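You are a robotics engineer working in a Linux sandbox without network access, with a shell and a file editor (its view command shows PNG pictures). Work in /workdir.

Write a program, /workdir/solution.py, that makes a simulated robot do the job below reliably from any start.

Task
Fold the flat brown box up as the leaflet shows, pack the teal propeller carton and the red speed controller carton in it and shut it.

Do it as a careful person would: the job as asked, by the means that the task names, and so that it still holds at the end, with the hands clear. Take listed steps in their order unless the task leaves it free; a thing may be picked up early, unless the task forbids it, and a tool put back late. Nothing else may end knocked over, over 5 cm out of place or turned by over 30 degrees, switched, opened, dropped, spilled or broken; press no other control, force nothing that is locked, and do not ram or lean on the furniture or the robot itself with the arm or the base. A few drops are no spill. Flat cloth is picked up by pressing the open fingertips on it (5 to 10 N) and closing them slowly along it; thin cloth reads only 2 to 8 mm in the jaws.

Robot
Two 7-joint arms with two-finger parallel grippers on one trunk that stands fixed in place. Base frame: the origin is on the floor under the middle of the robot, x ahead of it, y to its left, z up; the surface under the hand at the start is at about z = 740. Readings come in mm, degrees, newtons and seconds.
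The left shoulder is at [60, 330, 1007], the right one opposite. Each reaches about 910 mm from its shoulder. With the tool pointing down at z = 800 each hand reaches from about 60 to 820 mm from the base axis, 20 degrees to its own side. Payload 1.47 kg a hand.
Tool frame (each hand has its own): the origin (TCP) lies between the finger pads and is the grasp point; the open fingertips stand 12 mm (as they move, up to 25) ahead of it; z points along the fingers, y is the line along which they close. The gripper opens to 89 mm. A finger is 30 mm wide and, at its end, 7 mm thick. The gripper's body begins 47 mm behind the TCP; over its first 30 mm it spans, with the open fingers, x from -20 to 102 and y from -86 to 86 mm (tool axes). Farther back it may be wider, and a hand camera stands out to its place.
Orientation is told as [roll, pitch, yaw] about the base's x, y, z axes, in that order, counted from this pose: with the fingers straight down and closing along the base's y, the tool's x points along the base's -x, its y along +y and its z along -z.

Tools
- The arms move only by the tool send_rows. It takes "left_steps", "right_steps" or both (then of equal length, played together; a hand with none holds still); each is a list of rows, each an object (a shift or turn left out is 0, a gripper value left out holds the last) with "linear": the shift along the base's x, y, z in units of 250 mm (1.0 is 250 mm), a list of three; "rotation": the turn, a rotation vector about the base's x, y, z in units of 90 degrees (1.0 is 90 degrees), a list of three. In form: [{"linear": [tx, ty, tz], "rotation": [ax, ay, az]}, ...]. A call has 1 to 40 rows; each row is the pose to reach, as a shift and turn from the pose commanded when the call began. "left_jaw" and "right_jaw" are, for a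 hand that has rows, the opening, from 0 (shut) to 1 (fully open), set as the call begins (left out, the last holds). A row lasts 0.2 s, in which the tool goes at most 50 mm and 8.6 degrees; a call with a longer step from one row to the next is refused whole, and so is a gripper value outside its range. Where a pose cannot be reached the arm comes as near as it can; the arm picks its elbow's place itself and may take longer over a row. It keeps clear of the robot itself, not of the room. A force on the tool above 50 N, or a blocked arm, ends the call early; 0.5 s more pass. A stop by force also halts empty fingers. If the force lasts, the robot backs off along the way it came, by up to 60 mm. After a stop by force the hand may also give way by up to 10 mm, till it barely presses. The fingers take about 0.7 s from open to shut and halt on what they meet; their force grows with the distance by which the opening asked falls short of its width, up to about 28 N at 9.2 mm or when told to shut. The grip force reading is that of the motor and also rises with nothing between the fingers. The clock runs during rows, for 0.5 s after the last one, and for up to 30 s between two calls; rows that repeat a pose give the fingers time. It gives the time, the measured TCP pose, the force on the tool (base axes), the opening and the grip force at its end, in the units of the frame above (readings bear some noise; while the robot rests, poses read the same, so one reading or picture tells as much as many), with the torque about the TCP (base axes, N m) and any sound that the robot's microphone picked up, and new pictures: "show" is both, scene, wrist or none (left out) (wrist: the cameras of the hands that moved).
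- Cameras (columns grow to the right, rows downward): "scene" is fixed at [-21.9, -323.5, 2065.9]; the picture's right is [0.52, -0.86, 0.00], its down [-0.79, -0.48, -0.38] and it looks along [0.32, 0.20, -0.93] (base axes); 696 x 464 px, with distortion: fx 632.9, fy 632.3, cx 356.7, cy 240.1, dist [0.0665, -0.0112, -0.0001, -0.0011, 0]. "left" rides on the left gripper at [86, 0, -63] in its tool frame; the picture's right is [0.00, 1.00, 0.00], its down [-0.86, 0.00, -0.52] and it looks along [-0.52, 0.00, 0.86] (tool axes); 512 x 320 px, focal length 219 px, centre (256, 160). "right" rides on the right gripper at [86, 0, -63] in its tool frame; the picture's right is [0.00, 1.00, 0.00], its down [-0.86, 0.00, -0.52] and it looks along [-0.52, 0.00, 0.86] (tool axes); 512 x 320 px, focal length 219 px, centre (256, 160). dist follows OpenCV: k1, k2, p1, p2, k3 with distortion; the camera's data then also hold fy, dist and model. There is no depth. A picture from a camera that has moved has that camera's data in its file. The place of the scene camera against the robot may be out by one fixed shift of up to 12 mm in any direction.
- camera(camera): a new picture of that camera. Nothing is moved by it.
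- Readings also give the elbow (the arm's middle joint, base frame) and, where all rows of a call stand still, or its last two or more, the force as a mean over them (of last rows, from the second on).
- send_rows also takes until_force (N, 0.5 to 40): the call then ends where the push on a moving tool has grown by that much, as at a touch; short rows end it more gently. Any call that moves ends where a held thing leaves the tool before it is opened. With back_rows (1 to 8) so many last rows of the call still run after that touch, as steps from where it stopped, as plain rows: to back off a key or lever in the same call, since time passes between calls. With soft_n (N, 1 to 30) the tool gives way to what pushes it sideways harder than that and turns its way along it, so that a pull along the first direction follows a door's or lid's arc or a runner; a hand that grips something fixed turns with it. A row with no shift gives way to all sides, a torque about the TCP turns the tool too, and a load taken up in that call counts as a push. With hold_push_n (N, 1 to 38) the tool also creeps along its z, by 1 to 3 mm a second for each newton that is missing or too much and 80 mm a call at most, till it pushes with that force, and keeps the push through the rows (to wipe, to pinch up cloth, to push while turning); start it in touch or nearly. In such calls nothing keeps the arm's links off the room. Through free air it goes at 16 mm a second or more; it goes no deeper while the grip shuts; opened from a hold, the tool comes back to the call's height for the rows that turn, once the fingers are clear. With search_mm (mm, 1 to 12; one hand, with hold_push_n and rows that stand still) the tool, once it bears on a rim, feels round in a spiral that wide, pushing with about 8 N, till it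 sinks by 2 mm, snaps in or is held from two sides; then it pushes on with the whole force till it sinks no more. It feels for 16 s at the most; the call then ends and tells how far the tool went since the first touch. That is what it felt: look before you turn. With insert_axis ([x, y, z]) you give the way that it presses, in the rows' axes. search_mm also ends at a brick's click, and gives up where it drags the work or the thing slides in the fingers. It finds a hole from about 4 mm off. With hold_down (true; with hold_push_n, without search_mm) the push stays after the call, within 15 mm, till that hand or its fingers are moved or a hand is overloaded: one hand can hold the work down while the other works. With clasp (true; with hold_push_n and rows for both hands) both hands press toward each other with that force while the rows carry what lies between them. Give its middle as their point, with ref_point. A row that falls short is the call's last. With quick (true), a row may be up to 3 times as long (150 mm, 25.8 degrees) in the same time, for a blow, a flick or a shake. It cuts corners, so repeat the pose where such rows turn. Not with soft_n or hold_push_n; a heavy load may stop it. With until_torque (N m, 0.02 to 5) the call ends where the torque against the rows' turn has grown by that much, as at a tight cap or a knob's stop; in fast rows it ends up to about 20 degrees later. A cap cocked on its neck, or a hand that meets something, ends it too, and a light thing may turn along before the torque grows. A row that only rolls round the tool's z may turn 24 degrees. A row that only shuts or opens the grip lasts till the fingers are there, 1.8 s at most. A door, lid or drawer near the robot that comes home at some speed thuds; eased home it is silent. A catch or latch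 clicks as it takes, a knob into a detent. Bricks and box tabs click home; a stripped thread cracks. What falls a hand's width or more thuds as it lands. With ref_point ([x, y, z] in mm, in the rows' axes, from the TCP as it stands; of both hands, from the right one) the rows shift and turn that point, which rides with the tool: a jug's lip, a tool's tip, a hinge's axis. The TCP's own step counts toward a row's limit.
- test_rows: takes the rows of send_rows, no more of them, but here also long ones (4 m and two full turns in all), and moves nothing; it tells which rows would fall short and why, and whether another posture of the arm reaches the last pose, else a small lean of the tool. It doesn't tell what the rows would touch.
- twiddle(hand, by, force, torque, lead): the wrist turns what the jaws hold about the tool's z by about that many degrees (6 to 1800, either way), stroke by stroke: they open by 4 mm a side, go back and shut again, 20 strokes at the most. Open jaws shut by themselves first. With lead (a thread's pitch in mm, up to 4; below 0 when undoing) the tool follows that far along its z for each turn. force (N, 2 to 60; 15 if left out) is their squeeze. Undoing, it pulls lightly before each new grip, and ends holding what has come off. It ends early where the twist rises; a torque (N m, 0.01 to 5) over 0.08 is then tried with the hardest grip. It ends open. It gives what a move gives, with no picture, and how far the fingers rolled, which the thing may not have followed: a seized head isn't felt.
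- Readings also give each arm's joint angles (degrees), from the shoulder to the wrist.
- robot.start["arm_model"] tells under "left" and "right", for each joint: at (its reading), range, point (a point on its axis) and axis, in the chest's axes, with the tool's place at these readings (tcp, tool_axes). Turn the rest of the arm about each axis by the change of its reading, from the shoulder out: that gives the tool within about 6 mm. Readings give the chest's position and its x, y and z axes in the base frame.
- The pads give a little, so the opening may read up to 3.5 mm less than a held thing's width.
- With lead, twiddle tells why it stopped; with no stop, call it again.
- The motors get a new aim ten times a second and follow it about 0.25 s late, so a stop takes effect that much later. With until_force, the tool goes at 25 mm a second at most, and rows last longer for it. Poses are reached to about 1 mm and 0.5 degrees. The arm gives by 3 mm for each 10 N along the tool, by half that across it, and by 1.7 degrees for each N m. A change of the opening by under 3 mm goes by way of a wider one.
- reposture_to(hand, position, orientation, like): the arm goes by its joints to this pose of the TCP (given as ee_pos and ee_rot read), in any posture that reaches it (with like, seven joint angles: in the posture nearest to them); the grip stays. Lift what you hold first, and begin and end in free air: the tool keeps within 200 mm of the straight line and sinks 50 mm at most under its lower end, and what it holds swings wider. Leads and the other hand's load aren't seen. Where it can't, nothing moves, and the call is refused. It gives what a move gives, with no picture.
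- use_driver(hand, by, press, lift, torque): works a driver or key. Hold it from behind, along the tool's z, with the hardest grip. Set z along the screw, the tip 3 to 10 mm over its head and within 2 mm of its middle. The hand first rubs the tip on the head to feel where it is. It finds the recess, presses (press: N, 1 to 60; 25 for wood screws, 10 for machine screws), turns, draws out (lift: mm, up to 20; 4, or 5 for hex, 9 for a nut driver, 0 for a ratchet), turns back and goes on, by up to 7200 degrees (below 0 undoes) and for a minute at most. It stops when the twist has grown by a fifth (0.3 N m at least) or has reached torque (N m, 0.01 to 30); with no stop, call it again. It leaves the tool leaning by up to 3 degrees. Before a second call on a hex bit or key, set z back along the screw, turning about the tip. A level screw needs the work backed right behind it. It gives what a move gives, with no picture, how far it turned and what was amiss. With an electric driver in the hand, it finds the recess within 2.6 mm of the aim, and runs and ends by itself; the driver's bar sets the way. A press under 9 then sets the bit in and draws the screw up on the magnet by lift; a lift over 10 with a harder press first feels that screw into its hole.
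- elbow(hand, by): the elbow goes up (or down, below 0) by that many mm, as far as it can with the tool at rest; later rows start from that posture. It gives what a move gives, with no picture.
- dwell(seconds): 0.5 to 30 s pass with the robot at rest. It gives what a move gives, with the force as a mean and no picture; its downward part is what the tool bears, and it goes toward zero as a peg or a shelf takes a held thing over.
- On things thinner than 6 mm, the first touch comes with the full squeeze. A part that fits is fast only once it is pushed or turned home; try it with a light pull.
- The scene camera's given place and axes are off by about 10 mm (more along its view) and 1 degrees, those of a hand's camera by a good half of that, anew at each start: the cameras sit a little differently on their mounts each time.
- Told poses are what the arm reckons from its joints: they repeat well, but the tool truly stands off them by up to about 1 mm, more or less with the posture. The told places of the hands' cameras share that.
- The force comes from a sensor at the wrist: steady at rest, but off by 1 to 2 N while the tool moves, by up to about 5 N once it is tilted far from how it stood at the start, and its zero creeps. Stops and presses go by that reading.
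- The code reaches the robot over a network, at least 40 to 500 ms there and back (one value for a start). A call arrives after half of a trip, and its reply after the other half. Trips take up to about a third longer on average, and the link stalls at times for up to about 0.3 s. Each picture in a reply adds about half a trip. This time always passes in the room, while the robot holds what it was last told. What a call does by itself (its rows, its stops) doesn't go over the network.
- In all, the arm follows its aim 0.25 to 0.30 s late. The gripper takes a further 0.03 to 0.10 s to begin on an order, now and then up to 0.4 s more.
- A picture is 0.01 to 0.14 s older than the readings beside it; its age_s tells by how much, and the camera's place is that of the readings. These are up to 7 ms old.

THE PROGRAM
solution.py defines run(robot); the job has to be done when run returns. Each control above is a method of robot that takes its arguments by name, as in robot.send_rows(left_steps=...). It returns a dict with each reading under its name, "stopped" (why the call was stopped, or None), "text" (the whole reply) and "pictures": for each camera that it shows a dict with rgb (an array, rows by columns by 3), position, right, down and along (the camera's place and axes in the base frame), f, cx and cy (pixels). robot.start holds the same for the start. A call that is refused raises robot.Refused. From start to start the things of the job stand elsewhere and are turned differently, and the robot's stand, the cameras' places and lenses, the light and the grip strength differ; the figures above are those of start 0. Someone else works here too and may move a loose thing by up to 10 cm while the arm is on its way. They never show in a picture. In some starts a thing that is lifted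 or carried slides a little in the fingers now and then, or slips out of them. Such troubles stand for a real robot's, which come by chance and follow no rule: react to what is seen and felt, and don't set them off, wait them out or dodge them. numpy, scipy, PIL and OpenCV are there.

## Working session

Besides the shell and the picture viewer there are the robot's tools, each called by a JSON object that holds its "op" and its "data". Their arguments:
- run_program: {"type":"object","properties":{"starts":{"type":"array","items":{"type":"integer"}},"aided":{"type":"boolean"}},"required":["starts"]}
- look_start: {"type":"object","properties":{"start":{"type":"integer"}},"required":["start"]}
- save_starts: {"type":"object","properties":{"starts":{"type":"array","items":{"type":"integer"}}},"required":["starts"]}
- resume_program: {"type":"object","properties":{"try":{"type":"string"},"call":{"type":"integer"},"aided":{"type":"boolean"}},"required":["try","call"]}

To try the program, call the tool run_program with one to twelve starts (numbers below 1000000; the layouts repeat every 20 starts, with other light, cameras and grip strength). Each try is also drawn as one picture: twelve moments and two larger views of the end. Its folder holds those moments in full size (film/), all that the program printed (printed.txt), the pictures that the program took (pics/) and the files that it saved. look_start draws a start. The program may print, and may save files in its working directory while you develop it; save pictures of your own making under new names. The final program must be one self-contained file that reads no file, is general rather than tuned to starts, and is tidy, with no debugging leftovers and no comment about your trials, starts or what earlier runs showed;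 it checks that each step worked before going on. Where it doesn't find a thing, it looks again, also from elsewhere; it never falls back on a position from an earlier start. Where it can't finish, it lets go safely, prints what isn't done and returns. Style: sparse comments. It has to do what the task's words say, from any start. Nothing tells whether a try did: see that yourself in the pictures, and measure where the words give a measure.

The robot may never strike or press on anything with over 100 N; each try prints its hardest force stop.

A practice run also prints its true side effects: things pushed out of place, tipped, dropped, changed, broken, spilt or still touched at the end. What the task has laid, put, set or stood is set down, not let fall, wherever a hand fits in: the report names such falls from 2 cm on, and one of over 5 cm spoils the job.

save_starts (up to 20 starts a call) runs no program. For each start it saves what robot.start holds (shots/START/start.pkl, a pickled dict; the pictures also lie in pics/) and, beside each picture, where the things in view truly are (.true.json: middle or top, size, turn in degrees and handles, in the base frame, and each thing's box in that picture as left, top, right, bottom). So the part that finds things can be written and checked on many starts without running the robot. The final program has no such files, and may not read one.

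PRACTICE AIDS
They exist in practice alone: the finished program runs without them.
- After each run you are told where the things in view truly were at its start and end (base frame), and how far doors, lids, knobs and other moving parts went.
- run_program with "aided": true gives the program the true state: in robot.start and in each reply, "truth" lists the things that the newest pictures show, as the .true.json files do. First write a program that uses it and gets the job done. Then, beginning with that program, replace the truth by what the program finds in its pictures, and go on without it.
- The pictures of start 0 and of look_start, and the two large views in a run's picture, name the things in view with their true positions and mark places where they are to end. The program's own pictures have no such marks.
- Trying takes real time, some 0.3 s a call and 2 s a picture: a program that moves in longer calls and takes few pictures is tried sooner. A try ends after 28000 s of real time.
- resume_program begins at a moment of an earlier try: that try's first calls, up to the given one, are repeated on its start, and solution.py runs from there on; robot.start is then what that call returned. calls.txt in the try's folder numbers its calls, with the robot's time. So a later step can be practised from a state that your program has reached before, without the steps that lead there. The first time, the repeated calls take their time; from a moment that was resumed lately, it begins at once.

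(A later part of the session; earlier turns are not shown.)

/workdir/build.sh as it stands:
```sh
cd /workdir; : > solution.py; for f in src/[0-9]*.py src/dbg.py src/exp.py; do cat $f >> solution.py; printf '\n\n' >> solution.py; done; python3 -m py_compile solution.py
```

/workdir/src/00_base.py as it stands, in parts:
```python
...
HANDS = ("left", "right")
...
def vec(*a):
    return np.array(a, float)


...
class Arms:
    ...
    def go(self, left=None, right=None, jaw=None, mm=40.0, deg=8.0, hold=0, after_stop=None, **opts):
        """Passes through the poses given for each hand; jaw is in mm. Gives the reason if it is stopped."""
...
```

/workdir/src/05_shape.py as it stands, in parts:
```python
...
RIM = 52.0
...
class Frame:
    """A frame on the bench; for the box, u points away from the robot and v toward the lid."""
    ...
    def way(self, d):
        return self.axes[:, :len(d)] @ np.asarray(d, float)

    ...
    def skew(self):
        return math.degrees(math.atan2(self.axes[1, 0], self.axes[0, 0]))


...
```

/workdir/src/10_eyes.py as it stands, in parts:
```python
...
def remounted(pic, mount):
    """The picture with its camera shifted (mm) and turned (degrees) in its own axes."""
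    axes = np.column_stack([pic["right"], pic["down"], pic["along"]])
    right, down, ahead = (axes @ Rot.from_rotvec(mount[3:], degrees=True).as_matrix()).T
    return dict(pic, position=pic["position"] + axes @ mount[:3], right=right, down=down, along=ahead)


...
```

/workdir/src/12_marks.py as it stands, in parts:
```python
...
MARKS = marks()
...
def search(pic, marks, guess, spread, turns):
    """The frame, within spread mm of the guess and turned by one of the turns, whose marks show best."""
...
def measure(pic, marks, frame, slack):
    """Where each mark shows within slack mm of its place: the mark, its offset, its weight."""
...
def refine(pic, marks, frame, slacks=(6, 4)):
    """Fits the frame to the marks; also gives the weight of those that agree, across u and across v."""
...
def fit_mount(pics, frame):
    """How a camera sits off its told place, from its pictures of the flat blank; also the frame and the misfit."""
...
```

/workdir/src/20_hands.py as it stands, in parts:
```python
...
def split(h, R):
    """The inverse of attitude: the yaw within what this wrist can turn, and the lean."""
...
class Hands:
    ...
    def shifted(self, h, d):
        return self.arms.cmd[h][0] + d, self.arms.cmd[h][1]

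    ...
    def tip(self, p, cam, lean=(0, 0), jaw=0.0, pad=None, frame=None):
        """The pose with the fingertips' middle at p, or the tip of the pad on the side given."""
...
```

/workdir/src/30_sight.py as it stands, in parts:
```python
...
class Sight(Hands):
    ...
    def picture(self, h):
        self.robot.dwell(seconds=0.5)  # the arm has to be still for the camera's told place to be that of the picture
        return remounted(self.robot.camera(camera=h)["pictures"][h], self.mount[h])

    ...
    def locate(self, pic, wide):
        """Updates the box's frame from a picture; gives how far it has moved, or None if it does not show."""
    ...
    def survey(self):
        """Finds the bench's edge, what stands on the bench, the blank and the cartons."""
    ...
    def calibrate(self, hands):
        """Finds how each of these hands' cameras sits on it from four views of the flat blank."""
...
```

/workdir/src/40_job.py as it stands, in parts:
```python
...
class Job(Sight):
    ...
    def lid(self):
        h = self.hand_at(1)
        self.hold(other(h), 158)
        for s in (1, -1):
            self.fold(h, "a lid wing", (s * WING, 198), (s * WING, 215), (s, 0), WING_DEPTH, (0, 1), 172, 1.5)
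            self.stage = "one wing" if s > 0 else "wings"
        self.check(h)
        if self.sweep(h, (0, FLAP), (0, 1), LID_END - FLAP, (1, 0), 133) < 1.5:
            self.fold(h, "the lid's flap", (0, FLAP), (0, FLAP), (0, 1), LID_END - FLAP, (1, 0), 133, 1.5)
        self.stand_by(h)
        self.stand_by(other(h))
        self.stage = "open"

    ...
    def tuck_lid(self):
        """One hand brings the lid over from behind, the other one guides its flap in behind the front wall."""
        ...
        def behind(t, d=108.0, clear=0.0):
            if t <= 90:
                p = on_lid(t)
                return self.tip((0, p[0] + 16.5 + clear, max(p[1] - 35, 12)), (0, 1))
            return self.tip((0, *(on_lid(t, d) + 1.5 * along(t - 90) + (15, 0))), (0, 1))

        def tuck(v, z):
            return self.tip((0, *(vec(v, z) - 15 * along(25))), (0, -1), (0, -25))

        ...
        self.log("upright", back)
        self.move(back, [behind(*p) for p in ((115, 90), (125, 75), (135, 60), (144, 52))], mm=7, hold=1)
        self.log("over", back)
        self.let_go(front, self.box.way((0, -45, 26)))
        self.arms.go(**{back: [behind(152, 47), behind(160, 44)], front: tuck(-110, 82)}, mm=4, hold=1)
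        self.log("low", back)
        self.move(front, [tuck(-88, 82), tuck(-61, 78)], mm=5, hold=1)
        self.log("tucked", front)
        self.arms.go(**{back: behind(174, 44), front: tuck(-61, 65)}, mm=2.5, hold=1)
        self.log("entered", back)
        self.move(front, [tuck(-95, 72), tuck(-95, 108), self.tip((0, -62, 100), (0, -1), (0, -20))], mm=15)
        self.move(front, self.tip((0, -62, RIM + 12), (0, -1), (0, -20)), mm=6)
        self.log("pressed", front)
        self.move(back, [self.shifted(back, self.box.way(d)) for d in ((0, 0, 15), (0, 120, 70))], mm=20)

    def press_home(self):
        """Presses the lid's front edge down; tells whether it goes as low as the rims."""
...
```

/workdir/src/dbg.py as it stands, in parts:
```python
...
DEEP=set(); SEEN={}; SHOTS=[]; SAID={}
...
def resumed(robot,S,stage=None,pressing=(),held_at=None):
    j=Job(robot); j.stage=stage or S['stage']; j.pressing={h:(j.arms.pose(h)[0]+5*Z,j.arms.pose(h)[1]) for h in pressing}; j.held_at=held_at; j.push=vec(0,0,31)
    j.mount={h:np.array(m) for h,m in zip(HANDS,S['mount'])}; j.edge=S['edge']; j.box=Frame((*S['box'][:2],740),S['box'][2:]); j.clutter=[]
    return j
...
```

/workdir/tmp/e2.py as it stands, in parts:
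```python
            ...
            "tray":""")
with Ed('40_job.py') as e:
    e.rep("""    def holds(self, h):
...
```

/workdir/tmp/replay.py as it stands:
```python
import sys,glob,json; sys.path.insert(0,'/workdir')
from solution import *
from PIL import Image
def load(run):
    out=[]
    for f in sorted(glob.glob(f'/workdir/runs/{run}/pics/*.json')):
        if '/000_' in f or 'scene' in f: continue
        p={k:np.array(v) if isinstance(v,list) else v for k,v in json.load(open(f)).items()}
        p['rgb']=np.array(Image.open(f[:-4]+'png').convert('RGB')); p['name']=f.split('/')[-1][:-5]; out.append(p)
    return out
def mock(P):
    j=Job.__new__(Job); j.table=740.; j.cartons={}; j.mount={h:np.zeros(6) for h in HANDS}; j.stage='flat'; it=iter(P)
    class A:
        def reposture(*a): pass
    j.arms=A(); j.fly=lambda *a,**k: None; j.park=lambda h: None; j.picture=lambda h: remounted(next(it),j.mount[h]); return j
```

View /workdir/tmp/m.png

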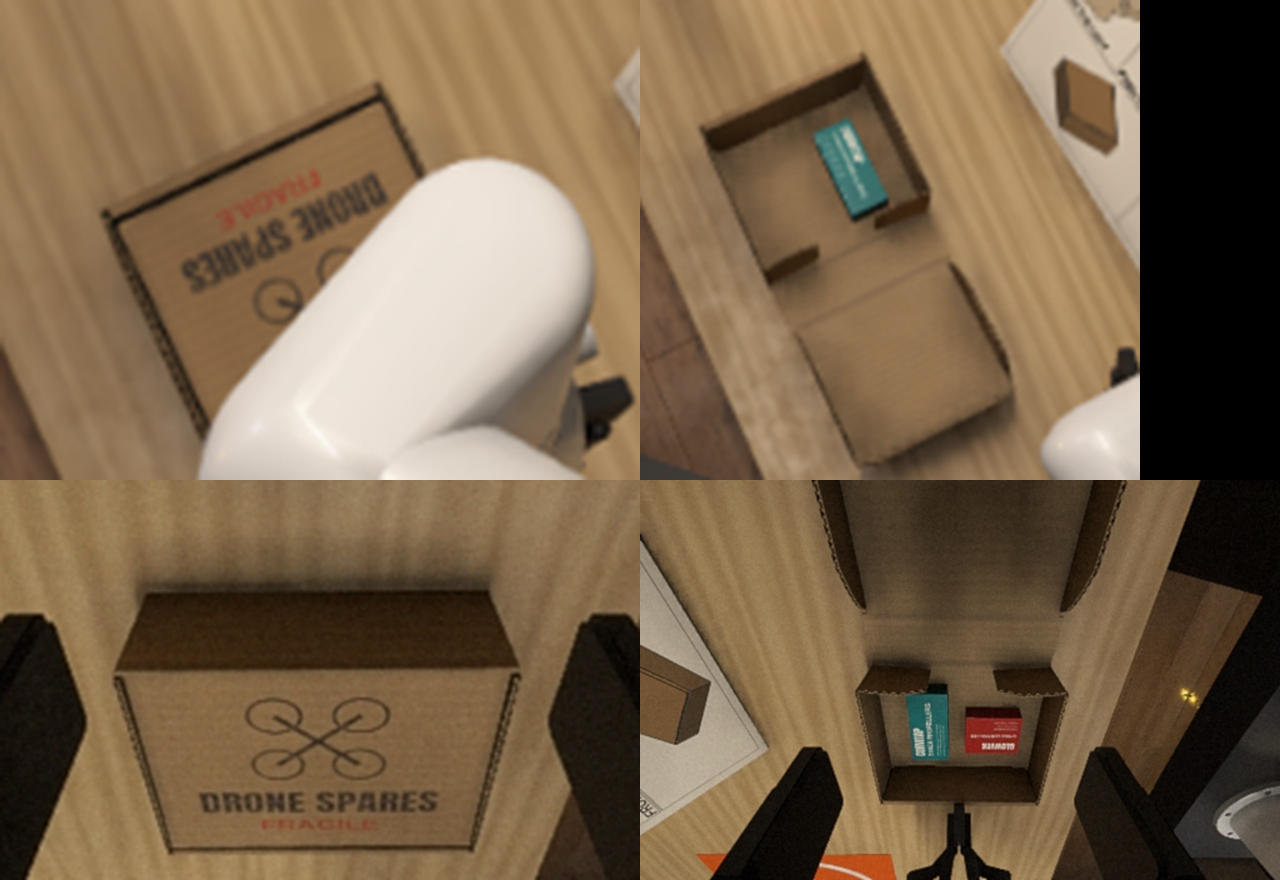

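```bash
cd /workdir; sed -n 60,88p src/dbg.py; cat > tmp/t21.py <<'E'
from replay import *
P=load('084_start118'); print([p['name'] for p in P[:24]])
j=mock(P); j.survey(); j.view=lambda h,*a,**k: j.picture(h); j.calibrate(['left']); print(j.mount,j.box.origin)
names=[p['name'][4] for p in P]; k=''.join(names).index('rrrrllll'); print(k)
f=Frame((490,175,740),-Y)
for h,pp in (('right',P[k:k+4]),('left',P[k+4:k+8])):
    j.mount[h],fr,mis=fit_mount(pp,f); print(h,j.mount[h].round(2).tolist(),fr.origin,mis)
for p,st in zip(P[-3:],('packed','packed','shut')):
    j.stage=st; j.box=f; j.locate(remounted(p,j.mount[p['name'][4:]]),False); print(p['name'],j.box.origin.round(2).tolist(),j.box.axes[:,1].round(5).tolist(),j.box.skew())
E
cd tmp; python3 t21.py
```

```text
        finally:
            buf.write(str({k:v for k,v in NEED.items() if v>600})+str({k:v for k,v in ELB.items() if v<-345})+'\n')
            open("log.txt","w").write(buf.getvalue()); pickle.dump(SHOTS,open("shots.pkl","wb"))
    return g
def resumed(robot,S,stage=None,pressing=(),held_at=None):
    j=Job(robot); j.stage=stage or S['stage']; j.pressing={h:(j.arms.pose(h)[0]+5*Z,j.arms.pose(h)[1]) for h in pressing}; j.held_at=held_at; j.push=vec(0,0,31)
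    j.mount={h:np.array(m) for h,m in zip(HANDS,S['mount'])}; j.edge=S['edge']; j.box=Frame((*S['box'][:2],740),S['box'][2:]); j.clutter=[]
    return j
SH={'left':vec(60,330,1007),'right':vec(60,-330,1007)}; NEED={}; ELB={}
def need(h,p,R):
    f=p-247*R[:,2]-SH[h]; a=f@R[:,2]; r=np.linalg.norm(f-a*R[:,2])
    return math.hypot(a,r-76)
_go=Arms.go
def go2(self,*a,**k):
    import sys
    out=_go(self,*a,**k); f=sys._getframe(1)
    while f.f_code.co_name in ('move','fly','go','travel'): f=f.f_back
    for h in HANDS:
        if k.get(h) is not None: NEED[f.f_code.co_name]=max(NEED.get(f.f_code.co_name,0),round(need(h,*self.cmd[h])))
    ELB[f.f_code.co_name]=min(ELB.get(f.f_code.co_name,0),round(self.last['right_elbow'][1]))
    n=[l for l in notes(self.last) if 'click' not in l]
    if n or (self.last['stopped'] and 'until_force' not in k) or 'above 50' in self.last['text']: print('  !',f"{self.last['t']:.0f}s",f.f_code.co_name,n,(self.last['stopped'] or '')[:90 if 'limit at' not in self.last['text'] else 400])
    return out
Arms.go=go2
_rep=Arms.reposture; REP=[]
def rep2(self,h,pose,*a):
    b=self.last; _rep(self,h,pose,*a)
    print(f"{self.last['t']:.0f}s",'repost',h[0],'refused' if b is self.last else '',round(b[h+'_elbow'][1]),round(self.last[h+'_elbow'][1]),f1(self.pose(h)[0]-pose[0]),np.round(self.last[h+'_joint angles']).astype(int),notes(self.last) or '')
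Arms.reposture=rep2
['006_left', '012_right', '018_right', '021_left', '026_left', '031_left', '035_left', '040_left', '045_left', '056_left', '069_left', '080_right', '085_right', '089_right', '094_right', '103_left', '108_left', '112_left', '116_left', '120_left', '138_left', '154_left', '176_left', '185_left']
{'left': array([-5.19715962, -2.9143138 ,  2.61167736,  0.25498478, -0.12393612,
        0.21234824]), 'right': array([0., 0., 0., 0., 0., 0.])} [496.38019572 219.77494655 740.        ]
11
right [1.42, 0.58, 9.31, -0.04, -0.02, -0.13] [486.57534424 171.80730141 740.        ] 0.36045895832663305
left [-5.72, -2.79, 2.65, 0.26, -0.06, 0.19] [485.94888363 172.41542138 740.        ] 0.322869744786928
500_right [489.17, 172.08, 740.0] [-0.00548, -0.99999, 0.0] -0.31378946830368465
511_right [489.51, 172.14, 740.0] [-0.01417, -0.9999, 0.0] -0.8117312471731963
532_right [491.29, 176.37, 740.0] [0.0015, -1.0, 0.0] 0.08594126531098152
```

```bash
cd /workdir; cat > src/exp.py <<'E'
S=dict(stage='packed',mount=[[-5.72,-2.79,2.65,0.26,-0.06,0.19],[1.42,0.58,9.31,-0.04,-0.02,-0.13]],edge=320,box=[489.51,172.14,-0.01417,-0.9999])
@quiet
def run(robot):
    j=resumed(robot,S,pressing=('left',),held_at='wall'); j.push=vec(0,0,28); j.hold=lambda *a:None
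    j.pressing['left']=j.tip((0,-79,RIM+3),(0,-1),(0,-25))
    DEEP.update(("upright","over","low","tucked","entered","pressed","home","free"))
    j.tuck_lid(); j.stage='shut'; print(j.press_home())
E
bash build.sh
```

```text
(no output)
```

{"op": "resume_program", "data": {"try": "084_start118", "call": 459, "aided": true}}

```text
start 118: the program ran to its end; ended at 816 s after 23 calls; force stops 0; side effects: none; picture: runs/085_start118/film.png
truly, at the start (base frame, mm): flat brown box middle [496.0, 218.0, 741.0], turned -176.0 degrees; teal propeller carton middle [549.0, -312.0, 750.0], turned 115.0 degrees; flat brown box inside top [496.0, 217.0, 743.0], turned -176.0 degrees; red speed controller carton middle [614.0, -200.0, 750.0], turned -22.0 degrees; flat brown box lid flap middle [518.0, -69.0, 741.0], turned to 0.0 degrees (shut 90.0, open 0.0); flat brown box right back ear middle [393.0, 110.0, 741.0], turned to 0.0 degrees (shut 90.0, open 0.0); flat brown box back wall middle [503.0, 118.0, 741.0], turned to -0.0 degrees (shut 90.0, open 0.0); flat brown box right lid wing middle [410.0, 11.0, 741.0], turned to 0.0 degrees (shut 90.0, open 0.0); flat brown box right side middle [385.0, 210.0, 741.0], turned to 0.0 degrees (shut 90.0, open 0.0); flat brown box lid middle [511.0, 22.0, 741.0], turned to 0.0 degrees (shut 90.0, open 0.0); flat brown box left back ear middle [614.0, 127.0, 741.0], turned to 0.0 degrees (shut 90.0, open 0.0); flat brown box right front ear middle [377.0, 312.0, 741.0], turned to -0.0 degrees (shut 90.0, open 0.0); flat brown box front wall middle [488.0, 319.0, 741.0], turned to -0.0 degrees (shut 90.0, open 0.0); flat brown box left side middle [606.0, 227.0, 741.0], turned to 0.0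 degrees (shut 90.0, open 0.0); flat brown box left lid wing middle [611.0, 26.0, 741.0], turned to 0.0 degrees (shut 90.0, open 0.0); flat brown box wall top middle [486.0, 347.0, 741.0], turned to -0.0 degrees (shut 90.0, open 0.0)
truly, at the end (base frame, mm): flat brown box middle [490.0, 174.0, 741.0], turned 180.0 degrees; teal propeller carton middle [524.0, 166.0, 753.0], turned -90.0 degrees; flat brown box inside top [490.0, 172.0, 743.0], turned 180.0 degrees; red speed controller carton middle [457.0, 175.0, 753.0], turned 0.0 degrees; flat brown box wall top middle [490.0, 248.0, 791.0], turned to 78.8 degrees (shut 90.0, open 0.0); flat brown box lid flap middle [490.0, 239.0, 772.0], turned to 87.8 degrees (shut 90.0, open 0.0); flat brown box inner wall middle [490.0, 244.0, 768.0], turned to 100.2 degrees (shut 90.0, open 0.0); flat brown box lid middle [490.0, 167.0, 791.0], turned to 91.9 degrees (shut 90.0, open 0.0); flat brown box front wall middle [490.0, 251.0, 766.0], turned to 89.5 degrees (shut 90.0, open 0.0); flat brown box right front ear middle [433.0, 247.0, 766.0], turned to 89.6 degrees (shut 90.0, open 0.0); flat brown box left front ear middle [548.0, 247.0, 766.0], turned to 89.6 degrees (shut 90.0, open 0.0); flat brown box right lid wing middle [408.0, 170.0, 772.0], turned to 90.0 degrees (shut 90.0, open 0.0); flat brown box right side middle [404.0, 174.0, 766.0], turned to 89.2 degrees (shut 90.0, open 0.0); flat brown box left lid wing middle [571.0, 170.0, 772.0], turned to 93.0 degrees (shut 90.0, open 0.0); flat brown box back wall middle [490.0, 96.0, 766.0], turned to 87.6 degrees (shut 90.0, open 0.0); flat brown box left side middle [577.0, 174.0, 766.0], turned to 89.2 degrees (shut 90.0, open 0.0)
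truly, parts that move: flat brown box lid flap turns from 90 (shut) to 0 (open) degrees: 0 at the start, -1.2 to 134.6 on the way, 87.8 at the end; flat brown box right back ear turns from 90 (shut) to 0 (open) degrees: 0 at the start, -76.7 to 172.1 on the way, 91.5 at the end; flat brown box back wall turns from 90 (shut) to 0 (open) degrees: -0 at the start, -0 to 90.6 on the way, 87.6 at the end; flat brown box right lid wing turns from 90 (shut) to 0 (open) degrees: 0 at the start, 0 to 171.2 on the way, 90 at the end; flat brown box right side turns from 90 (shut) to 0 (open) degrees: 0 at the start, 0 to 160.6 on the way, 89.2 at the end; flat brown box lid turns from 90 (shut) to 0 (open) degrees: 0 at the start, -1.4 to 91.9 on the way, 91.9 at the end; flat brown box left back ear turns from 90 (shut) to 0 (open) degrees: 0 at the start, -74.2 to 172.1 on the way, 91.6 at the end; flat brown box right front ear turns from 90 (shut) to 0 (open) degrees: -0 at the start, -76.8 to 172.1 on the way, 89.6 at the end
```

```bash
cd /workdir; cut -c1-220 $(ls -d runs/* | tail -1)/log.txt; for d in runs/074_start44 runs/072_start47 runs/066_start41; do grep -E ' (upright|over|low|tucked|entered|pressed|home|free) ' $d/log.txt | cut -c1-200; echo; done
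```

```text
789s upright r  [-0.5 75.8 157.0] F [0.5 0.5 0.6] sL=89 sR=89 efL=91 efR=91 fw=90 top=78 in=101 bw=90 lid=8 wL=93 wR=90 flap=70 H [-0.0 -1.4 23.7] [-0.1 -91.7 71.9] box [-0.5 -1.9] 1 
793s over r  [-0.1 50.3 83.3] F [-0.1 0.0 3.2] ebL=94 ebR=94 lid=51 H [0.1 -1.8 23.3] [-0.2 -91.9 71.8] box [-0.5 -1.9] 1 
797s low r  [0.9 50.0 68.9] F [-0.1 -0.5 3.4] lid=66 box [-0.5 -1.9] 1 
801s tucked l  [-6.1 -75.1 58.4] F [1.0 -1.5 0.2] lid=63 flap=101 box [0.5 -1.9] 1 
803s entered r  [1.6 47.5 62.2] F [-0.4 1.3 7.7] lid=75 flap=114 box [0.4 -2.9] 1 
808s pressed l  [-4.9 -62.0 57.2] F [-5.0 0.1 16.5] ebL=92 ebR=92 bw=88 lid=91 flap=89 box [0.5 -1.9] 1 
814s home l 1.8 stopped [-4.5 -62.0 53.8] F [-0.3 1.4 2.9]  box [0.5 -1.9] 1 
816s free l  [-6.1 -64.3 111.8] F [0.2 0.3 0.3]  box [0.5 -1.9] 1 
True
{}{}
794s upright l  [0.1 75.8 157.7] F [-0.4 1.3 -0.6] bw=90 lid=8 H [-2.1 -2.2 25.8] [1.1 -90.2 72.0] box [-0.9 -0.4] 0 
798s over l  [-0.3 50.7 82.9] F [0.0 0.8 2.4] lid=52 H [-1.8 -2.2 25.3] [1.2 -90.2 71.9] box [0.1 -0.4] 0 
802s low l  [1.0 50.3 68.9] F [-0.3 -0.4 2.6] lid=66 box [0.1 -1.4] 0 
805s tucked r  [-0.3 -75.2 71.6] F [-0.8 -2.2 -0.3] flap=104 box [0.1 -1.4] 0 
807s entered l  [0.6 48.3 60.6] F [-1.6 4.5 10.3] lid=77 flap=113 box [0.1 -1.4] 0 
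812s pressed r  [-0.5 -62.2 64.2] F [-0.7 -0.1 0.3] ebL=92 bw=88 lid=88 flap=91 box [0.1 -1.4] 0 
817s home r 2.0 stopped [-0.2 -64.0 54.0] F [-1.8 -0.4 1.5] lid=92 flap=88 box [0.1 0.6] 0 
819s free r  [0.4 -63.9 112.4] F [-0.9 -0.2 -0.3]  box [0.1 0.6] 0 

823s upright r  [0.6 76.1 157.2] F [-0.5 0.6 -0.1] bw=90 lid=8 H [-1.1 -0.8 28.3] [1.1 -91.3 71.1] box [1.3 0.9] 0 
826s over r  [0.7 50.8 83.6] F [-0.0 0.4 2.7] lid=52 H [-0.8 -0.9 28.1] [1.1 -91.2 71.0] box [1.3 0.9] 0 
831s low r  [1.2 50.0 69.1] F [0.0 -0.5 2.6] lid=67 box [1.3 0.9] 0 
834s tucked l  [0.0 -74.5 71.3] F [1.1 -0.9 1.1] flap=103 box [1.3 0.9] 0 
836s entered r  [1.4 47.4 61.5] F [-2.5 4.9 8.8] lid=76 flap=111 box [1.3 -0.1] 0 
841s pressed l  [0.9 -63.0 64.0] F [0.4 0.6 1.4] bw=88 lid=87 flap=92 box [1.3 -0.1] 0 
847s home l 1.8 stopped [0.5 -65.2 53.8] F [0.6 0.3 1.9] lid=92 flap=88 box [1.3 0.9] 0 
848s free l  [-0.2 -65.2 111.7] F [0.6 0.1 0.8]  box [1.3 0.9] 0 

880s upright r  [-0.3 76.1 157.1] F [-0.2 0.5 -0.2] bw=90 lid=8 H [-0.9 -1.7 26.2] [1.8 -92.1 70.5] box [1.4 -0.5] 0 1
884s over r  [-0.8 51.1 82.9] F [0.5 0.4 2.7] lid=51 H [-0.5 -1.5 26.0] [1.8 -91.9 70.4] box [1.4 -0.5] 0 
889s low r  [-0.3 50.4 67.5] F [-0.1 -0.4 2.7] lid=67 box [1.4 -1.5] 0 
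892s tucked l  [0.3 -74.8 72.1] F [1.1 -2.9 -0.7] flap=104 box [1.4 -1.5] 0 
894s entered r  [0.4 48.7 61.1] F [-2.6 4.6 9.9] lid=75 flap=114 box [2.4 -1.5] 0 
900s pressed l  [0.1 -62.9 63.5] F [0.2 -0.2 0.7] bw=88 lid=87 flap=92 box [1.4 -1.5] 0 
906s home l 0.9 stopped [0.6 -65.1 52.9] F [0.4 -0.1 0.8] sL=89 sR=89 lid=92 flap=88 box [1.4 -0.5] 0 
907s free l  [0.3 -65.0 111.6] F [0.3 -0.2 -0.4]  box [1.4 -0.5] 0 
```

```bash
cd /workdir; sed -i "s|^    DEEP.update|    j.arms.cmd['left']=j.shifted('left',j.box.way((-6.1,-0.3,-13.1)))\n    DEEP.update|" src/exp.py; bash build.sh
```

```text
(no output)
```

{"op": "resume_program", "data": {"try": "084_start118", "call": 459, "aided": true}}

```text
start 118: the program ran to its end; ended at 817 s after 23 calls; force stops 0; side effects: none; picture: runs/086_start118/film.png
truly, at the start (base frame, mm): flat brown box middle [496.0, 218.0, 741.0], turned -176.0 degrees; teal propeller carton middle [549.0, -312.0, 750.0], turned 115.0 degrees; flat brown box inside top [496.0, 217.0, 743.0], turned -176.0 degrees; red speed controller carton middle [614.0, -200.0, 750.0], turned -22.0 degrees; flat brown box lid flap middle [518.0, -69.0, 741.0], turned to 0.0 degrees (shut 90.0, open 0.0); flat brown box right back ear middle [393.0, 110.0, 741.0], turned to 0.0 degrees (shut 90.0, open 0.0); flat brown box back wall middle [503.0, 118.0, 741.0], turned to -0.0 degrees (shut 90.0, open 0.0); flat brown box right lid wing middle [410.0, 11.0, 741.0], turned to 0.0 degrees (shut 90.0, open 0.0); flat brown box right side middle [385.0, 210.0, 741.0], turned to 0.0 degrees (shut 90.0, open 0.0); flat brown box lid middle [511.0, 22.0, 741.0], turned to 0.0 degrees (shut 90.0, open 0.0); flat brown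 box left back ear middle [614.0, 127.0, 741.0], turned to 0.0 degrees (shut 90.0, open 0.0); flat brown box right front ear middle [377.0, 312.0, 741.0], turned to -0.0 degrees (shut 90.0, open 0.0); flat brown box front wall middle [488.0, 319.0, 741.0], turned to -0.0 degrees (shut 90.0, open 0.0); flat brown box left side middle [606.0, 227.0, 741.0], turned to 0.0 degrees (shut 90.0, open 0.0); flat brown box left lid wing middle [611.0, 26.0, 741.0], turned to 0.0 degrees (shut 90.0, open 0.0); flat brown box wall top middle [486.0, 347.0, 741.0], turned to -0.0 degrees (shut 90.0, open 0.0)
truly, at the end (base frame, mm): flat brown box middle [490.0, 173.0, 741.0], turned 180.0 degrees; flat brown box wall top middle [491.0, 246.0, 791.0], turned to 78.1 degrees (shut 90.0, open 0.0); flat brown box lid flap middle [491.0, 238.0, 772.0], turned to 87.8 degrees (shut 90.0, open 0.0); flat brown box inner wall middle [491.0, 243.0, 768.0], turned to 100.9 degrees (shut 90.0, open 0.0); flat brown box front wall middle [491.0, 250.0, 766.0], turned to 89.6 degrees (shut 90.0, open 0.0); flat brown box lid middle [490.0, 166.0, 791.0], turned to 91.9 degrees (shut 90.0, open 0.0); flat brown box right lid wing middle [408.0, 170.0, 773.0], turned to 90.0 degrees (shut 90.0, open 0.0); flat brown box left lid wing middle [571.0, 169.0, 773.0], turned to 93.0 degrees (shut 90.0, open 0.0); flat brown box right side middle [403.0, 174.0, 766.0], turned to 89.1 degrees (shut 90.0, open 0.0); flat brown box left side middle [577.0, 172.0, 766.0], turned to 89.1 degrees (shut 90.0, open 0.0); flat brown box back wall middle [490.0, 95.0, 766.0], turned to 87.6 degrees (shut 90.0, open 0.0); flat brown box right back ear middle [430.0, 101.0, 766.0], turned to 90.9 degrees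 (shut 90.0, open 0.0); flat brown box left back ear middle [549.0, 100.0, 766.0], turned to 91.0 degrees (shut 90.0, open 0.0); box leaflet middle [828.0, 9.0, 873.0], turned -86.0 degrees
truly, parts that move: flat brown box lid flap turns from 90 (shut) to 0 (open) degrees: 0 at the start, 0 to 114.8 on the way, 87.8 at the end; flat brown box right back ear turns from 90 (shut) to 0 (open) degrees: 0 at the start, 0 to 93.7 on the way, 90.9 at the end; flat brown box back wall turns from 90 (shut) to 0 (open) degrees: -0 at the start, -0 to 90.6 on the way, 87.6 at the end; flat brown box right lid wing turns from 90 (shut) to 0 (open) degrees: 0 at the start, 0 to 90.1 on the way, 90 at the end; flat brown box right side turns from 90 (shut) to 0 (open) degrees: 0 at the start, 0 to 89.1 on the way, 89.1 at the end; flat brown box lid turns from 90 (shut) to 0 (open) degrees: 0 at the start, -0.5 to 91.9 on the way, 91.9 at the end; flat brown box left back ear turns from 90 (shut) to 0 (open) degrees: 0 at the start, 0 to 94.5 on the way, 91 at the end; flat brown box right front ear turns from 90 (shut) to 0 (open) degrees: -0 at the start, -0 to 90.8 on the way, 89.6 at the end
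```

```bash
cd /workdir; cut -c1-220 $(ls -d runs/* | tail -1)/log.txt; tail -23 $(ls -d runs/* | tail -1)/calls.txt | tr '\n' ';'
```

```text
789s upright r  [-0.4 75.7 157.1] F [0.2 0.6 0.4] sL=89 sR=89 efL=91 efR=91 fw=90 top=78 in=101 bw=90 lid=8 wL=93 wR=90 flap=70 H [-0.1 -1.3 24.1] [-0.3 -91.4 71.8] box [-0.5 -0.9] 1 
793s over r  [-0.1 51.0 82.9] F [0.2 -0.0 2.8] ebL=94 ebR=94 lid=51 H [0.1 -1.5 23.4] [-0.3 -91.5 71.7] box [-0.5 -0.9] 1 
798s low r  [0.4 49.7 68.5] F [-0.2 -0.5 3.7] lid=66 box [-0.5 -0.9] 1 
801s tucked l  [0.0 -74.7 71.1] F [-0.7 -1.5 0.4] flap=106 box [-0.5 -0.9] 1 
804s entered r  [1.2 48.1 62.1] F [-2.4 3.8 9.8] lid=75 flap=115 box [0.5 -0.9] 1 
809s pressed l  [0.3 -61.4 63.7] F [0.2 -0.1 1.0] bw=88 lid=88 flap=91 box [0.5 -1.9] 1 
815s home l 2.1 stopped [0.5 -64.3 54.1] F [-0.6 -0.5 2.0] lid=92 flap=88 box [0.5 -0.9] 1 
817s free l  [-0.4 -64.1 111.6] F [0.2 -0.0 0.7]  box [0.5 -0.9] 1 
True
{}{}
460 778.5 s send_rows;461 781.2 s send_rows;462 788.9 s send_rows;463 789.1 s camera;464 792.7 s send_rows;465 792.9 s camera;466 794.5 s send_rows;467 796.0 s send_rows;468 798.0 s send_rows;469 798.1 s camera;470 801.4 s send_rows;471 801.6 s camera;472 804.0 s send_rows;473 804.1 s camera;474 806.9 s send_rows;475 808.8 s send_rows;476 809.0 s camera;477 811.5 s send_rows;478 813.0 s send_rows;479 815.1 s send_rows;480 815.3 s camera;481 817.1 s send_rows;482 817.3 s camera;
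```

```bash
cd /workdir; cat > src/exp.py <<'E'
S=dict(stage='packed',mount=[[-5.72,-2.79,2.65,0.26,-0.06,0.19],[1.42,0.58,9.31,-0.04,-0.02,-0.13]],edge=320,box=[489.51,172.14,-0.01417,-0.9999])
@quiet
def run(robot):
    j=resumed(robot,S); DEEP.update(("a",))
    j.log("a","left"); j.log("a","right")
    for h in HANDS: robot.camera(camera=h)
E
bash build.sh
```

```text
(no output)
```

{"op": "resume_program", "data": {"try": "084_start118", "call": 468, "aided": true}}

```text
start 118: the program ran to its end; ended at 804 s after 4 calls; force stops 0; side effects: spares box lid is still touched; spares box flap is still touched; picture: runs/087_start118/film.png
truly, at the start (base frame, mm): flat brown box middle [496.0, 218.0, 741.0], turned -176.0 degrees; teal propeller carton middle [549.0, -312.0, 750.0], turned 115.0 degrees; flat brown box inside top [496.0, 217.0, 743.0], turned -176.0 degrees; red speed controller carton middle [614.0, -200.0, 750.0], turned -22.0 degrees; flat brown box lid flap middle [518.0, -69.0, 741.0], turned to 0.0 degrees (shut 90.0, open 0.0); flat brown box right back ear middle [393.0, 110.0, 741.0], turned to 0.0 degrees (shut 90.0, open 0.0); flat brown box back wall middle [503.0, 118.0, 741.0], turned to -0.0 degrees (shut 90.0, open 0.0); flat brown box right lid wing middle [410.0, 11.0, 741.0], turned to 0.0 degrees (shut 90.0, open 0.0); flat brown box right side middle [385.0, 210.0, 741.0], turned to 0.0 degrees (shut 90.0, open 0.0); flat brown box lid middle [511.0, 22.0, 741.0], turned to 0.0 degrees (shut 90.0, open 0.0); flat brown box left back ear middle [614.0, 127.0, 741.0], turned to 0.0 degrees (shut 90.0, open 0.0); flat brown box right front ear middle [377.0, 312.0, 741.0], turned to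 -0.0 degrees (shut 90.0, open 0.0); flat brown box front wall middle [488.0, 319.0, 741.0], turned to -0.0 degrees (shut 90.0, open 0.0); flat brown box left side middle [606.0, 227.0, 741.0], turned to 0.0 degrees (shut 90.0, open 0.0); flat brown box left lid wing middle [611.0, 26.0, 741.0], turned to 0.0 degrees (shut 90.0, open 0.0); flat brown box wall top middle [486.0, 347.0, 741.0], turned to -0.0 degrees (shut 90.0, open 0.0)
truly, at the end (base frame, mm): flat brown box middle [490.0, 175.0, 741.0], turned 180.0 degrees; flat brown box lid flap middle [490.0, 233.0, 808.0], turned to 116.3 degrees (shut 90.0, open 0.0); flat brown box wall top middle [490.0, 249.0, 791.0], turned to 78.2 degrees (shut 90.0, open 0.0); flat brown box lid middle [490.0, 168.0, 809.0], turned to 74.1 degrees (shut 90.0, open 0.0); flat brown box inner wall middle [490.0, 245.0, 768.0], turned to 100.8 degrees (shut 90.0, open 0.0); flat brown box front wall middle [490.0, 252.0, 766.0], turned to 89.5 degrees (shut 90.0, open 0.0); flat brown box back wall middle [490.0, 99.0, 766.0], turned to 90.6 degrees (shut 90.0, open 0.0); flat brown box left lid wing middle [571.0, 176.0, 792.0], turned to 93.0 degrees (shut 90.0, open 0.0); flat brown box right lid wing middle [408.0, 176.0, 792.0], turned to 90.0 degrees (shut 90.0, open 0.0); flat brown box left side middle [577.0, 175.0, 766.0], turned to 88.7 degrees (shut 90.0, open 0.0); flat brown box right side middle [403.0, 175.0, 766.0], turned to 88.7 degrees (shut 90.0, open 0.0); box leaflet middle [828.0, 9.0, 873.0], turned -86.0 degrees
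truly, parts that move: flat brown box lid flap turns from 90 (shut) to 0 (open) degrees: 0 at the start, 0 to 116.3 on the way, 116.3 at the end; flat brown box right back ear turns from 90 (shut) to 0 (open) degrees: 0 at the start, 0 to 93.7 on the way, 93.7 at the end; flat brown box back wall turns from 90 (shut) to 0 (open) degrees: -0 at the start, -0 to 90.6 on the way, 90.6 at the end; flat brown box right lid wing turns from 90 (shut) to 0 (open) degrees: 0 at the start, 0 to 90.1 on the way, 90 at the end; flat brown box right side turns from 90 (shut) to 0 (open) degrees: 0 at the start, 0 to 88.7 on the way, 88.7 at the end; flat brown box lid turns from 90 (shut) to 0 (open) degrees: 0 at the start, -0.5 to 74.2 on the way, 74.1 at the end; flat brown box left back ear turns from 90 (shut) to 0 (open) degrees: 0 at the start, 0 to 94.5 on the way, 94.4 at the end; flat brown box right front ear turns from 90 (shut) to 0 (open) degrees: -0 at the start, -0 to 90.8 on the way, 89.6 at the end
```

```bash
cd /workdir; cut -c1-220 $(ls -d runs/* | tail -1)/log.txt; ls $(ls -d runs/* | tail -1)/pics | tail -12
```

```text
802s a l  [-0.6 -75.6 57.6] F [-0.1 -2.0 0.4] efL=90 efR=90 ebL=94 ebR=94 fw=90 top=78 in=101 bw=91 lid=74 wL=93 wR=90 flap=116 box [0.4 -2.9] 1 
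802s a r  [1.4 47.3 62.3] F [-1.6 3.0 9.2]  box [0.4 -2.9] 1 
{}{}
524_scene.json
524_scene.png
525_scene.json
525_scene.png
526_left.json
526_left.png
527_right.json
527_right.png
```

```bash
cd /workdir; python3 - <<'E'
import sys; sys.path.insert(0,'/workdir/tmp'); from ed import Ed
with Ed('40_job.py') as e:
    e.rep('''        self.arms.go(**{back: behind(174, 44), front: tuck(-61, 65)}, mm=2.5, hold=1)
''','''        self.arms.go(**{back: [behind(174, 44), behind(182, 44)], front: [tuck(-61, 65), tuck(-68, 64)]}, mm=2, hold=1)
''')
E
cat > src/exp.py <<'E'
S=dict(stage='packed',mount=[[-5.72,-2.79,2.65,0.26,-0.06,0.19],[1.42,0.58,9.31,-0.04,-0.02,-0.13]],edge=320,box=[489.51,172.14,-0.01417,-0.9999])
@quiet
def run(robot):
    j=resumed(robot,S,pressing=('left',),held_at='wall'); j.push=vec(0,0,28); j.hold=lambda *a:None
    j.pressing['left']=j.tip((0,-79,RIM+3),(0,-1),(0,-25))
    j.arms.cmd['left']=j.shifted('left',j.box.way((-6.1,-0.3,-13.1)))
    DEEP.update(("upright","over","low","tucked","entered","pressed","home","free"))
    j.tuck_lid(); j.stage='shut'; print(j.press_home())
E
bash build.sh
```

```text
(no output)
```

{"op": "resume_program", "data": {"try": "084_start118", "call": 459, "aided": true}}

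```text
start 118: the program ran to its end; ended at 818 s after 23 calls; force stops 0; side effects: none; picture: runs/088_start118/film.png
truly, at the start (base frame, mm): flat brown box middle [496.0, 218.0, 741.0], turned -176.0 degrees; teal propeller carton middle [549.0, -312.0, 750.0], turned 115.0 degrees; flat brown box inside top [496.0, 217.0, 743.0], turned -176.0 degrees; red speed controller carton middle [614.0, -200.0, 750.0], turned -22.0 degrees; flat brown box lid flap middle [518.0, -69.0, 741.0], turned to 0.0 degrees (shut 90.0, open 0.0); flat brown box right back ear middle [393.0, 110.0, 741.0], turned to 0.0 degrees (shut 90.0, open 0.0); flat brown box back wall middle [503.0, 118.0, 741.0], turned to -0.0 degrees (shut 90.0, open 0.0); flat brown box right lid wing middle [410.0, 11.0, 741.0], turned to 0.0 degrees (shut 90.0, open 0.0); flat brown box right side middle [385.0, 210.0, 741.0], turned to 0.0 degrees (shut 90.0, open 0.0); flat brown box lid middle [511.0, 22.0, 741.0], turned to 0.0 degrees (shut 90.0, open 0.0); flat brown box left back ear middle [614.0, 127.0, 741.0], turned to 0.0 degrees (shut 90.0, open 0.0); flat brown box right front ear middle [377.0, 312.0, 741.0], turned to -0.0 degrees (shut 90.0, open 0.0); flat brown box front wall middle [488.0, 319.0, 741.0], turned to -0.0 degrees (shut 90.0, open 0.0); flat brown box left side middle [606.0, 227.0, 741.0], turned to 0.0 degrees (shut 90.0, open 0.0); flat brown box left lid wing middle [611.0, 26.0, 741.0], turned to 0.0 degrees (shut 90.0, open 0.0); flat brown box wall top middle [486.0, 347.0, 741.0], turned to -0.0 degrees (shut 90.0, open 0.0)
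truly, at the end (base frame, mm): flat brown box middle [490.0, 174.0, 741.0], turned 180.0 degrees; flat brown box wall top middle [490.0, 247.0, 791.0], turned to 78.2 degrees (shut 90.0, open 0.0); flat brown box lid flap middle [490.0, 239.0, 772.0], turned to 87.6 degrees (shut 90.0, open 0.0); flat brown box inner wall middle [490.0, 243.0, 768.0], turned to 100.8 degrees (shut 90.0, open 0.0); flat brown box lid middle [490.0, 167.0, 791.0], turned to 92.0 degrees (shut 90.0, open 0.0); flat brown box front wall middle [490.0, 251.0, 766.0], turned to 89.5 degrees (shut 90.0, open 0.0); flat brown box left lid wing middle [571.0, 170.0, 773.0], turned to 92.9 degrees (shut 90.0, open 0.0); flat brown box right lid wing middle [408.0, 170.0, 772.0], turned to 90.0 degrees (shut 90.0, open 0.0); flat brown box back wall middle [490.0, 96.0, 766.0], turned to 87.4 degrees (shut 90.0, open 0.0); flat brown box left side middle [577.0, 174.0, 766.0], turned to 89.2 degrees (shut 90.0, open 0.0); flat brown box right side middle [403.0, 174.0, 766.0], turned to 89.2 degrees (shut 90.0, open 0.0); flat brown box right back ear middle [430.0, 101.0, 766.0], turned to 89.8 degrees (shut 90.0, open 0.0); flat brown box left back ear middle [549.0, 100.0, 766.0], turned to 89.7 degrees (shut 90.0, open 0.0); box leaflet middle [828.0, 9.0, 873.0], turned -86.0 degrees
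truly, parts that move: flat brown box lid flap turns from 90 (shut) to 0 (open) degrees: 0 at the start, 0 to 106 on the way, 87.6 at the end; flat brown box right back ear turns from 90 (shut) to 0 (open) degrees: 0 at the start, 0 to 93.7 on the way, 89.8 at the end; flat brown box back wall turns from 90 (shut) to 0 (open) degrees: -0 at the start, -0 to 90.6 on the way, 87.4 at the end; flat brown box right lid wing turns from 90 (shut) to 0 (open) degrees: 0 at the start, 0 to 90.1 on the way, 90 at the end; flat brown box right side turns from 90 (shut) to 0 (open) degrees: 0 at the start, 0 to 89.2 on the way, 89.2 at the end; flat brown box lid turns from 90 (shut) to 0 (open) degrees: 0 at the start, -0.4 to 92 on the way, 92 at the end; flat brown box left back ear turns from 90 (shut) to 0 (open) degrees: 0 at the start, 0 to 94.5 on the way, 89.7 at the end; flat brown box right front ear turns from 90 (shut) to 0 (open) degrees: -0 at the start, -0 to 90.8 on the way, 89.6 at the end
```

```bash
cd /workdir; cut -c1-220 $(ls -d runs/* | tail -1)/log.txt; python3 - <<'E'
import re
for run in ('084_start113','084_start119','084_start112'):
    L=[l.split() for l in open(f'/workdir/runs/{run}/calls.txt')]
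    import glob
    print(run,[f.split('/')[-1][:-4].replace('_left','l').replace('_right','r') for f in sorted(glob.glob(f'/workdir/runs/{run}/pics/*.png'))])
E
```

```text
789s upright r  [-0.2 76.2 157.0] F [0.4 0.6 0.6] sL=89 sR=89 efL=91 efR=91 fw=90 top=78 in=101 bw=90 lid=8 wL=93 wR=90 flap=70 H [-0.1 -1.7 23.7] [-0.3 -91.7 71.8] box [-0.5 -1.9] 1 
793s over r  [0.0 50.5 83.1] F [-0.6 0.2 3.3] ebL=94 ebR=94 lid=51 H [-0.0 -1.8 23.4] [-0.3 -91.8 71.7] box [-0.5 -1.9] 1 
798s low r  [0.9 50.0 69.1] F [-0.0 -0.6 3.7] lid=66 box [-0.5 -1.9] 1 
801s tucked l  [-0.1 -75.0 71.6] F [0.3 -1.7 0.3] flap=106 box [-0.5 -1.9] 1 
805s entered r  [1.2 46.7 56.4] F [-2.0 3.2 9.6] lid=83 flap=96 box [0.5 -1.9] 1 
810s pressed l  [0.1 -62.0 63.2] F [-0.3 0.2 0.5] lid=90 flap=90 box [0.5 -1.9] 1 
816s home l 1.8 stopped [0.3 -63.8 53.8] F [-0.5 0.0 1.9] bw=87 lid=92 flap=88 box [0.5 -1.9] 1 
818s free l  [-0.1 -64.5 112.2] F [0.2 0.3 0.3]  box [0.5 -1.9] 1 
True
{}{}
084_start113 ['000l', '000r', '000_scene', '006l', '012r', '018r', '022l', '027l', '032l', '036l', '041l', '048r', '056r', '072r', '077l', '090l', '101l', '113l', '124r', '129r', '132r', '137r', '146l', '151l', '154l', '159l', '162l', '180l', '195l', '217l', '225l', '238l', '255r', '265r', '269r', '282r', '298l', '311l', '314l', '330l', '363r', '374r', '389r', '402r', '415r', '429r', '449r', '458r', '476r', '486r', '493r', '515r', '518r', '526r', '532r', '539r', '547r', '552r', '560r', '566r', '572r', '580r', '585r', '593r', '599r', '605r', '613r', '618r', '626r', '632r', '639r', '646r', '652r', '660r', '666r', '672r', '679r', '684r', '693r', '700r', '716r', '720r', '732r', '752r']
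084_start119 ['000l', '000r', '000_scene', '006l', '012r', '018r', '022l', '027l', '032l', '036l', '041l', '049r', '054r', '069r', '074l', '086l', '099l', '109r', '114r', '117r', '122r', '133l', '137l', '141l', '145l', '149l', '167l', '182l', '202l', '211l', '224l', '241r', '253r', '256r', '269r', '285l', '297l', '300l', '315l', '349r', '359r', '374r', '386r', '400r', '413r', '432r', '442r', '445r', '448r', '451r', '454r', '457r', '460r', '478r', '487r', '492r', '497r', '517r', '520r', '528r', '534r', '552r', '556r', '567r', '588r']
084_start112 ['000l', '000r', '000_scene', '006l', '012r', '018r', '022l', '027l', '032l', '036l', '041l', '046l', '058l', '070l', '091l', '103r', '108r', '111r', '116r', '126l', '130l', '134l', '138l', '142l', '160l', '176l', '199l', '208l', '220l', '235r', '246r', '249r', '261r', '277l', '290l', '293l', '308l', '340r', '349r', '364r', '376r', '387r', '401r', '420r', '428r', '448r', '457r', '463r', '480r', '483r', '491r', '496r', '513r', '517r', '528r', '551r']
```

```bash
cd /workdir; python3 - <<'E'
from PIL import Image
W=Image.new('RGB',(1280,800))
fs=[f'/workdir/runs/084_start113/pics/{n}_right.png' for n in (532,539,547,572,605,613,646,672,679,684,693,700)]+[f'/workdir/runs/084_start119/pics/{n}_right.png' for n in (432,442,454,478)]
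for i,f in enumerate(fs): W.paste(Image.open(f).convert('RGB').resize((320,200),Image.LANCZOS),((i%4)*320,(i//4)*200))
W.save('/workdir/tmp/m.png')
E
cat > tmp/t22.py <<'E'
from replay import *
P=load('084_start119'); names=[p['name'][4] for p in P]; k=''.join(names).index('rrrrllll')
f=Frame((500,160,740),-Y); m,fr,mis=fit_mount(P[k:k+4],f); print(m.round(1),fr.origin,mis); f=Frame((503,160,740),-Y)
for p in P:
    n=int(p['name'][:3])
    if 430<n<500:
        stage='open' if n==432 else 'lid' if n<470 else 'one wing' if n<490 else 'wings'
        p=remounted(p,m); sc,g=search(p,MARKS[stage],f,16,np.arange(-4.5,5,1.5)); g,sup=refine(p,MARKS[stage],g)
        print(p['name'],stage,round(sc,1),g.origin.round(1),round(g.skew(),1),sup.round(1),[(k[0][0],int(k[2][0]),int(k[2][1]),round(float(o),1),round(float(w),1)) for k,o,w in measure(p,MARKS[stage],g,4) if k[1]==1] if n in (442,454) else '')
E
cd tmp; python3 t22.py
```

```text
[-1.1  7.2 -0.2 -0.3  0.2  0.1] [503.57165107 162.0212968  740.        ] 0.3588906272677218
432_right open 3.2 [510.6 154.8 740. ] -3.5 [2.  0.4] 
442_right lid 10.3 [505.2 160.2 740. ] 0.2 [3.9 4.4] [('c', -64, 126, 0.8, 0.6), ('c', -32, 126, -0.4, 0.1), ('c', 64, 126, -0.2, 0.9), ('c', -54, 269, -0.4, 1.0), ('c', -18, 269, 0.5, 1.0), ('c', 18, 269, 0.3, 1.0), ('c', 54, 269, -1.6, 1.0)]
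445_right lid 10.3 [505.3 160.5 740. ] 0.1 [3.8 3.7] 
448_right lid 10.1 [504.4 160.9 740. ] 0.3 [4.  4.6] 
451_right lid 9.5 [503.1 160.6 740. ] 0.5 [4.1 3.9] 
454_right lid 10.8 [505.1 160.6 740. ] 0.3 [3.6 4.8] [('c', -64, 126, 0.2, 0.7), ('c', 64, 126, -0.1, 1.0), ('c', -54, 269, -0.2, 1.0), ('c', -18, 269, 0.5, 1.0), ('c', 18, 269, 0.4, 1.0), ('c', 54, 269, -1.1, 1.0)]
457_right lid 9.9 [504.5 160.6 740. ] 0.3 [4.  4.3] 
460_right lid 10.2 [506.1 160.1 740. ] -0.2 [4.3 3.6] 
478_right one wing 9.0 [507.3 158.3 740. ] -0.1 [3.8 4.6] 
487_right one wing 6.7 [506.7 178.4 740. ] -2.6 [2.2 2.5] 
492_right wings 1.0 [497.8 171.  740. ] -4.7 [0. 1.] 
497_right wings 2.1 [514.5 169.1 740. ] -5.3 [1.8 0. ] 
```

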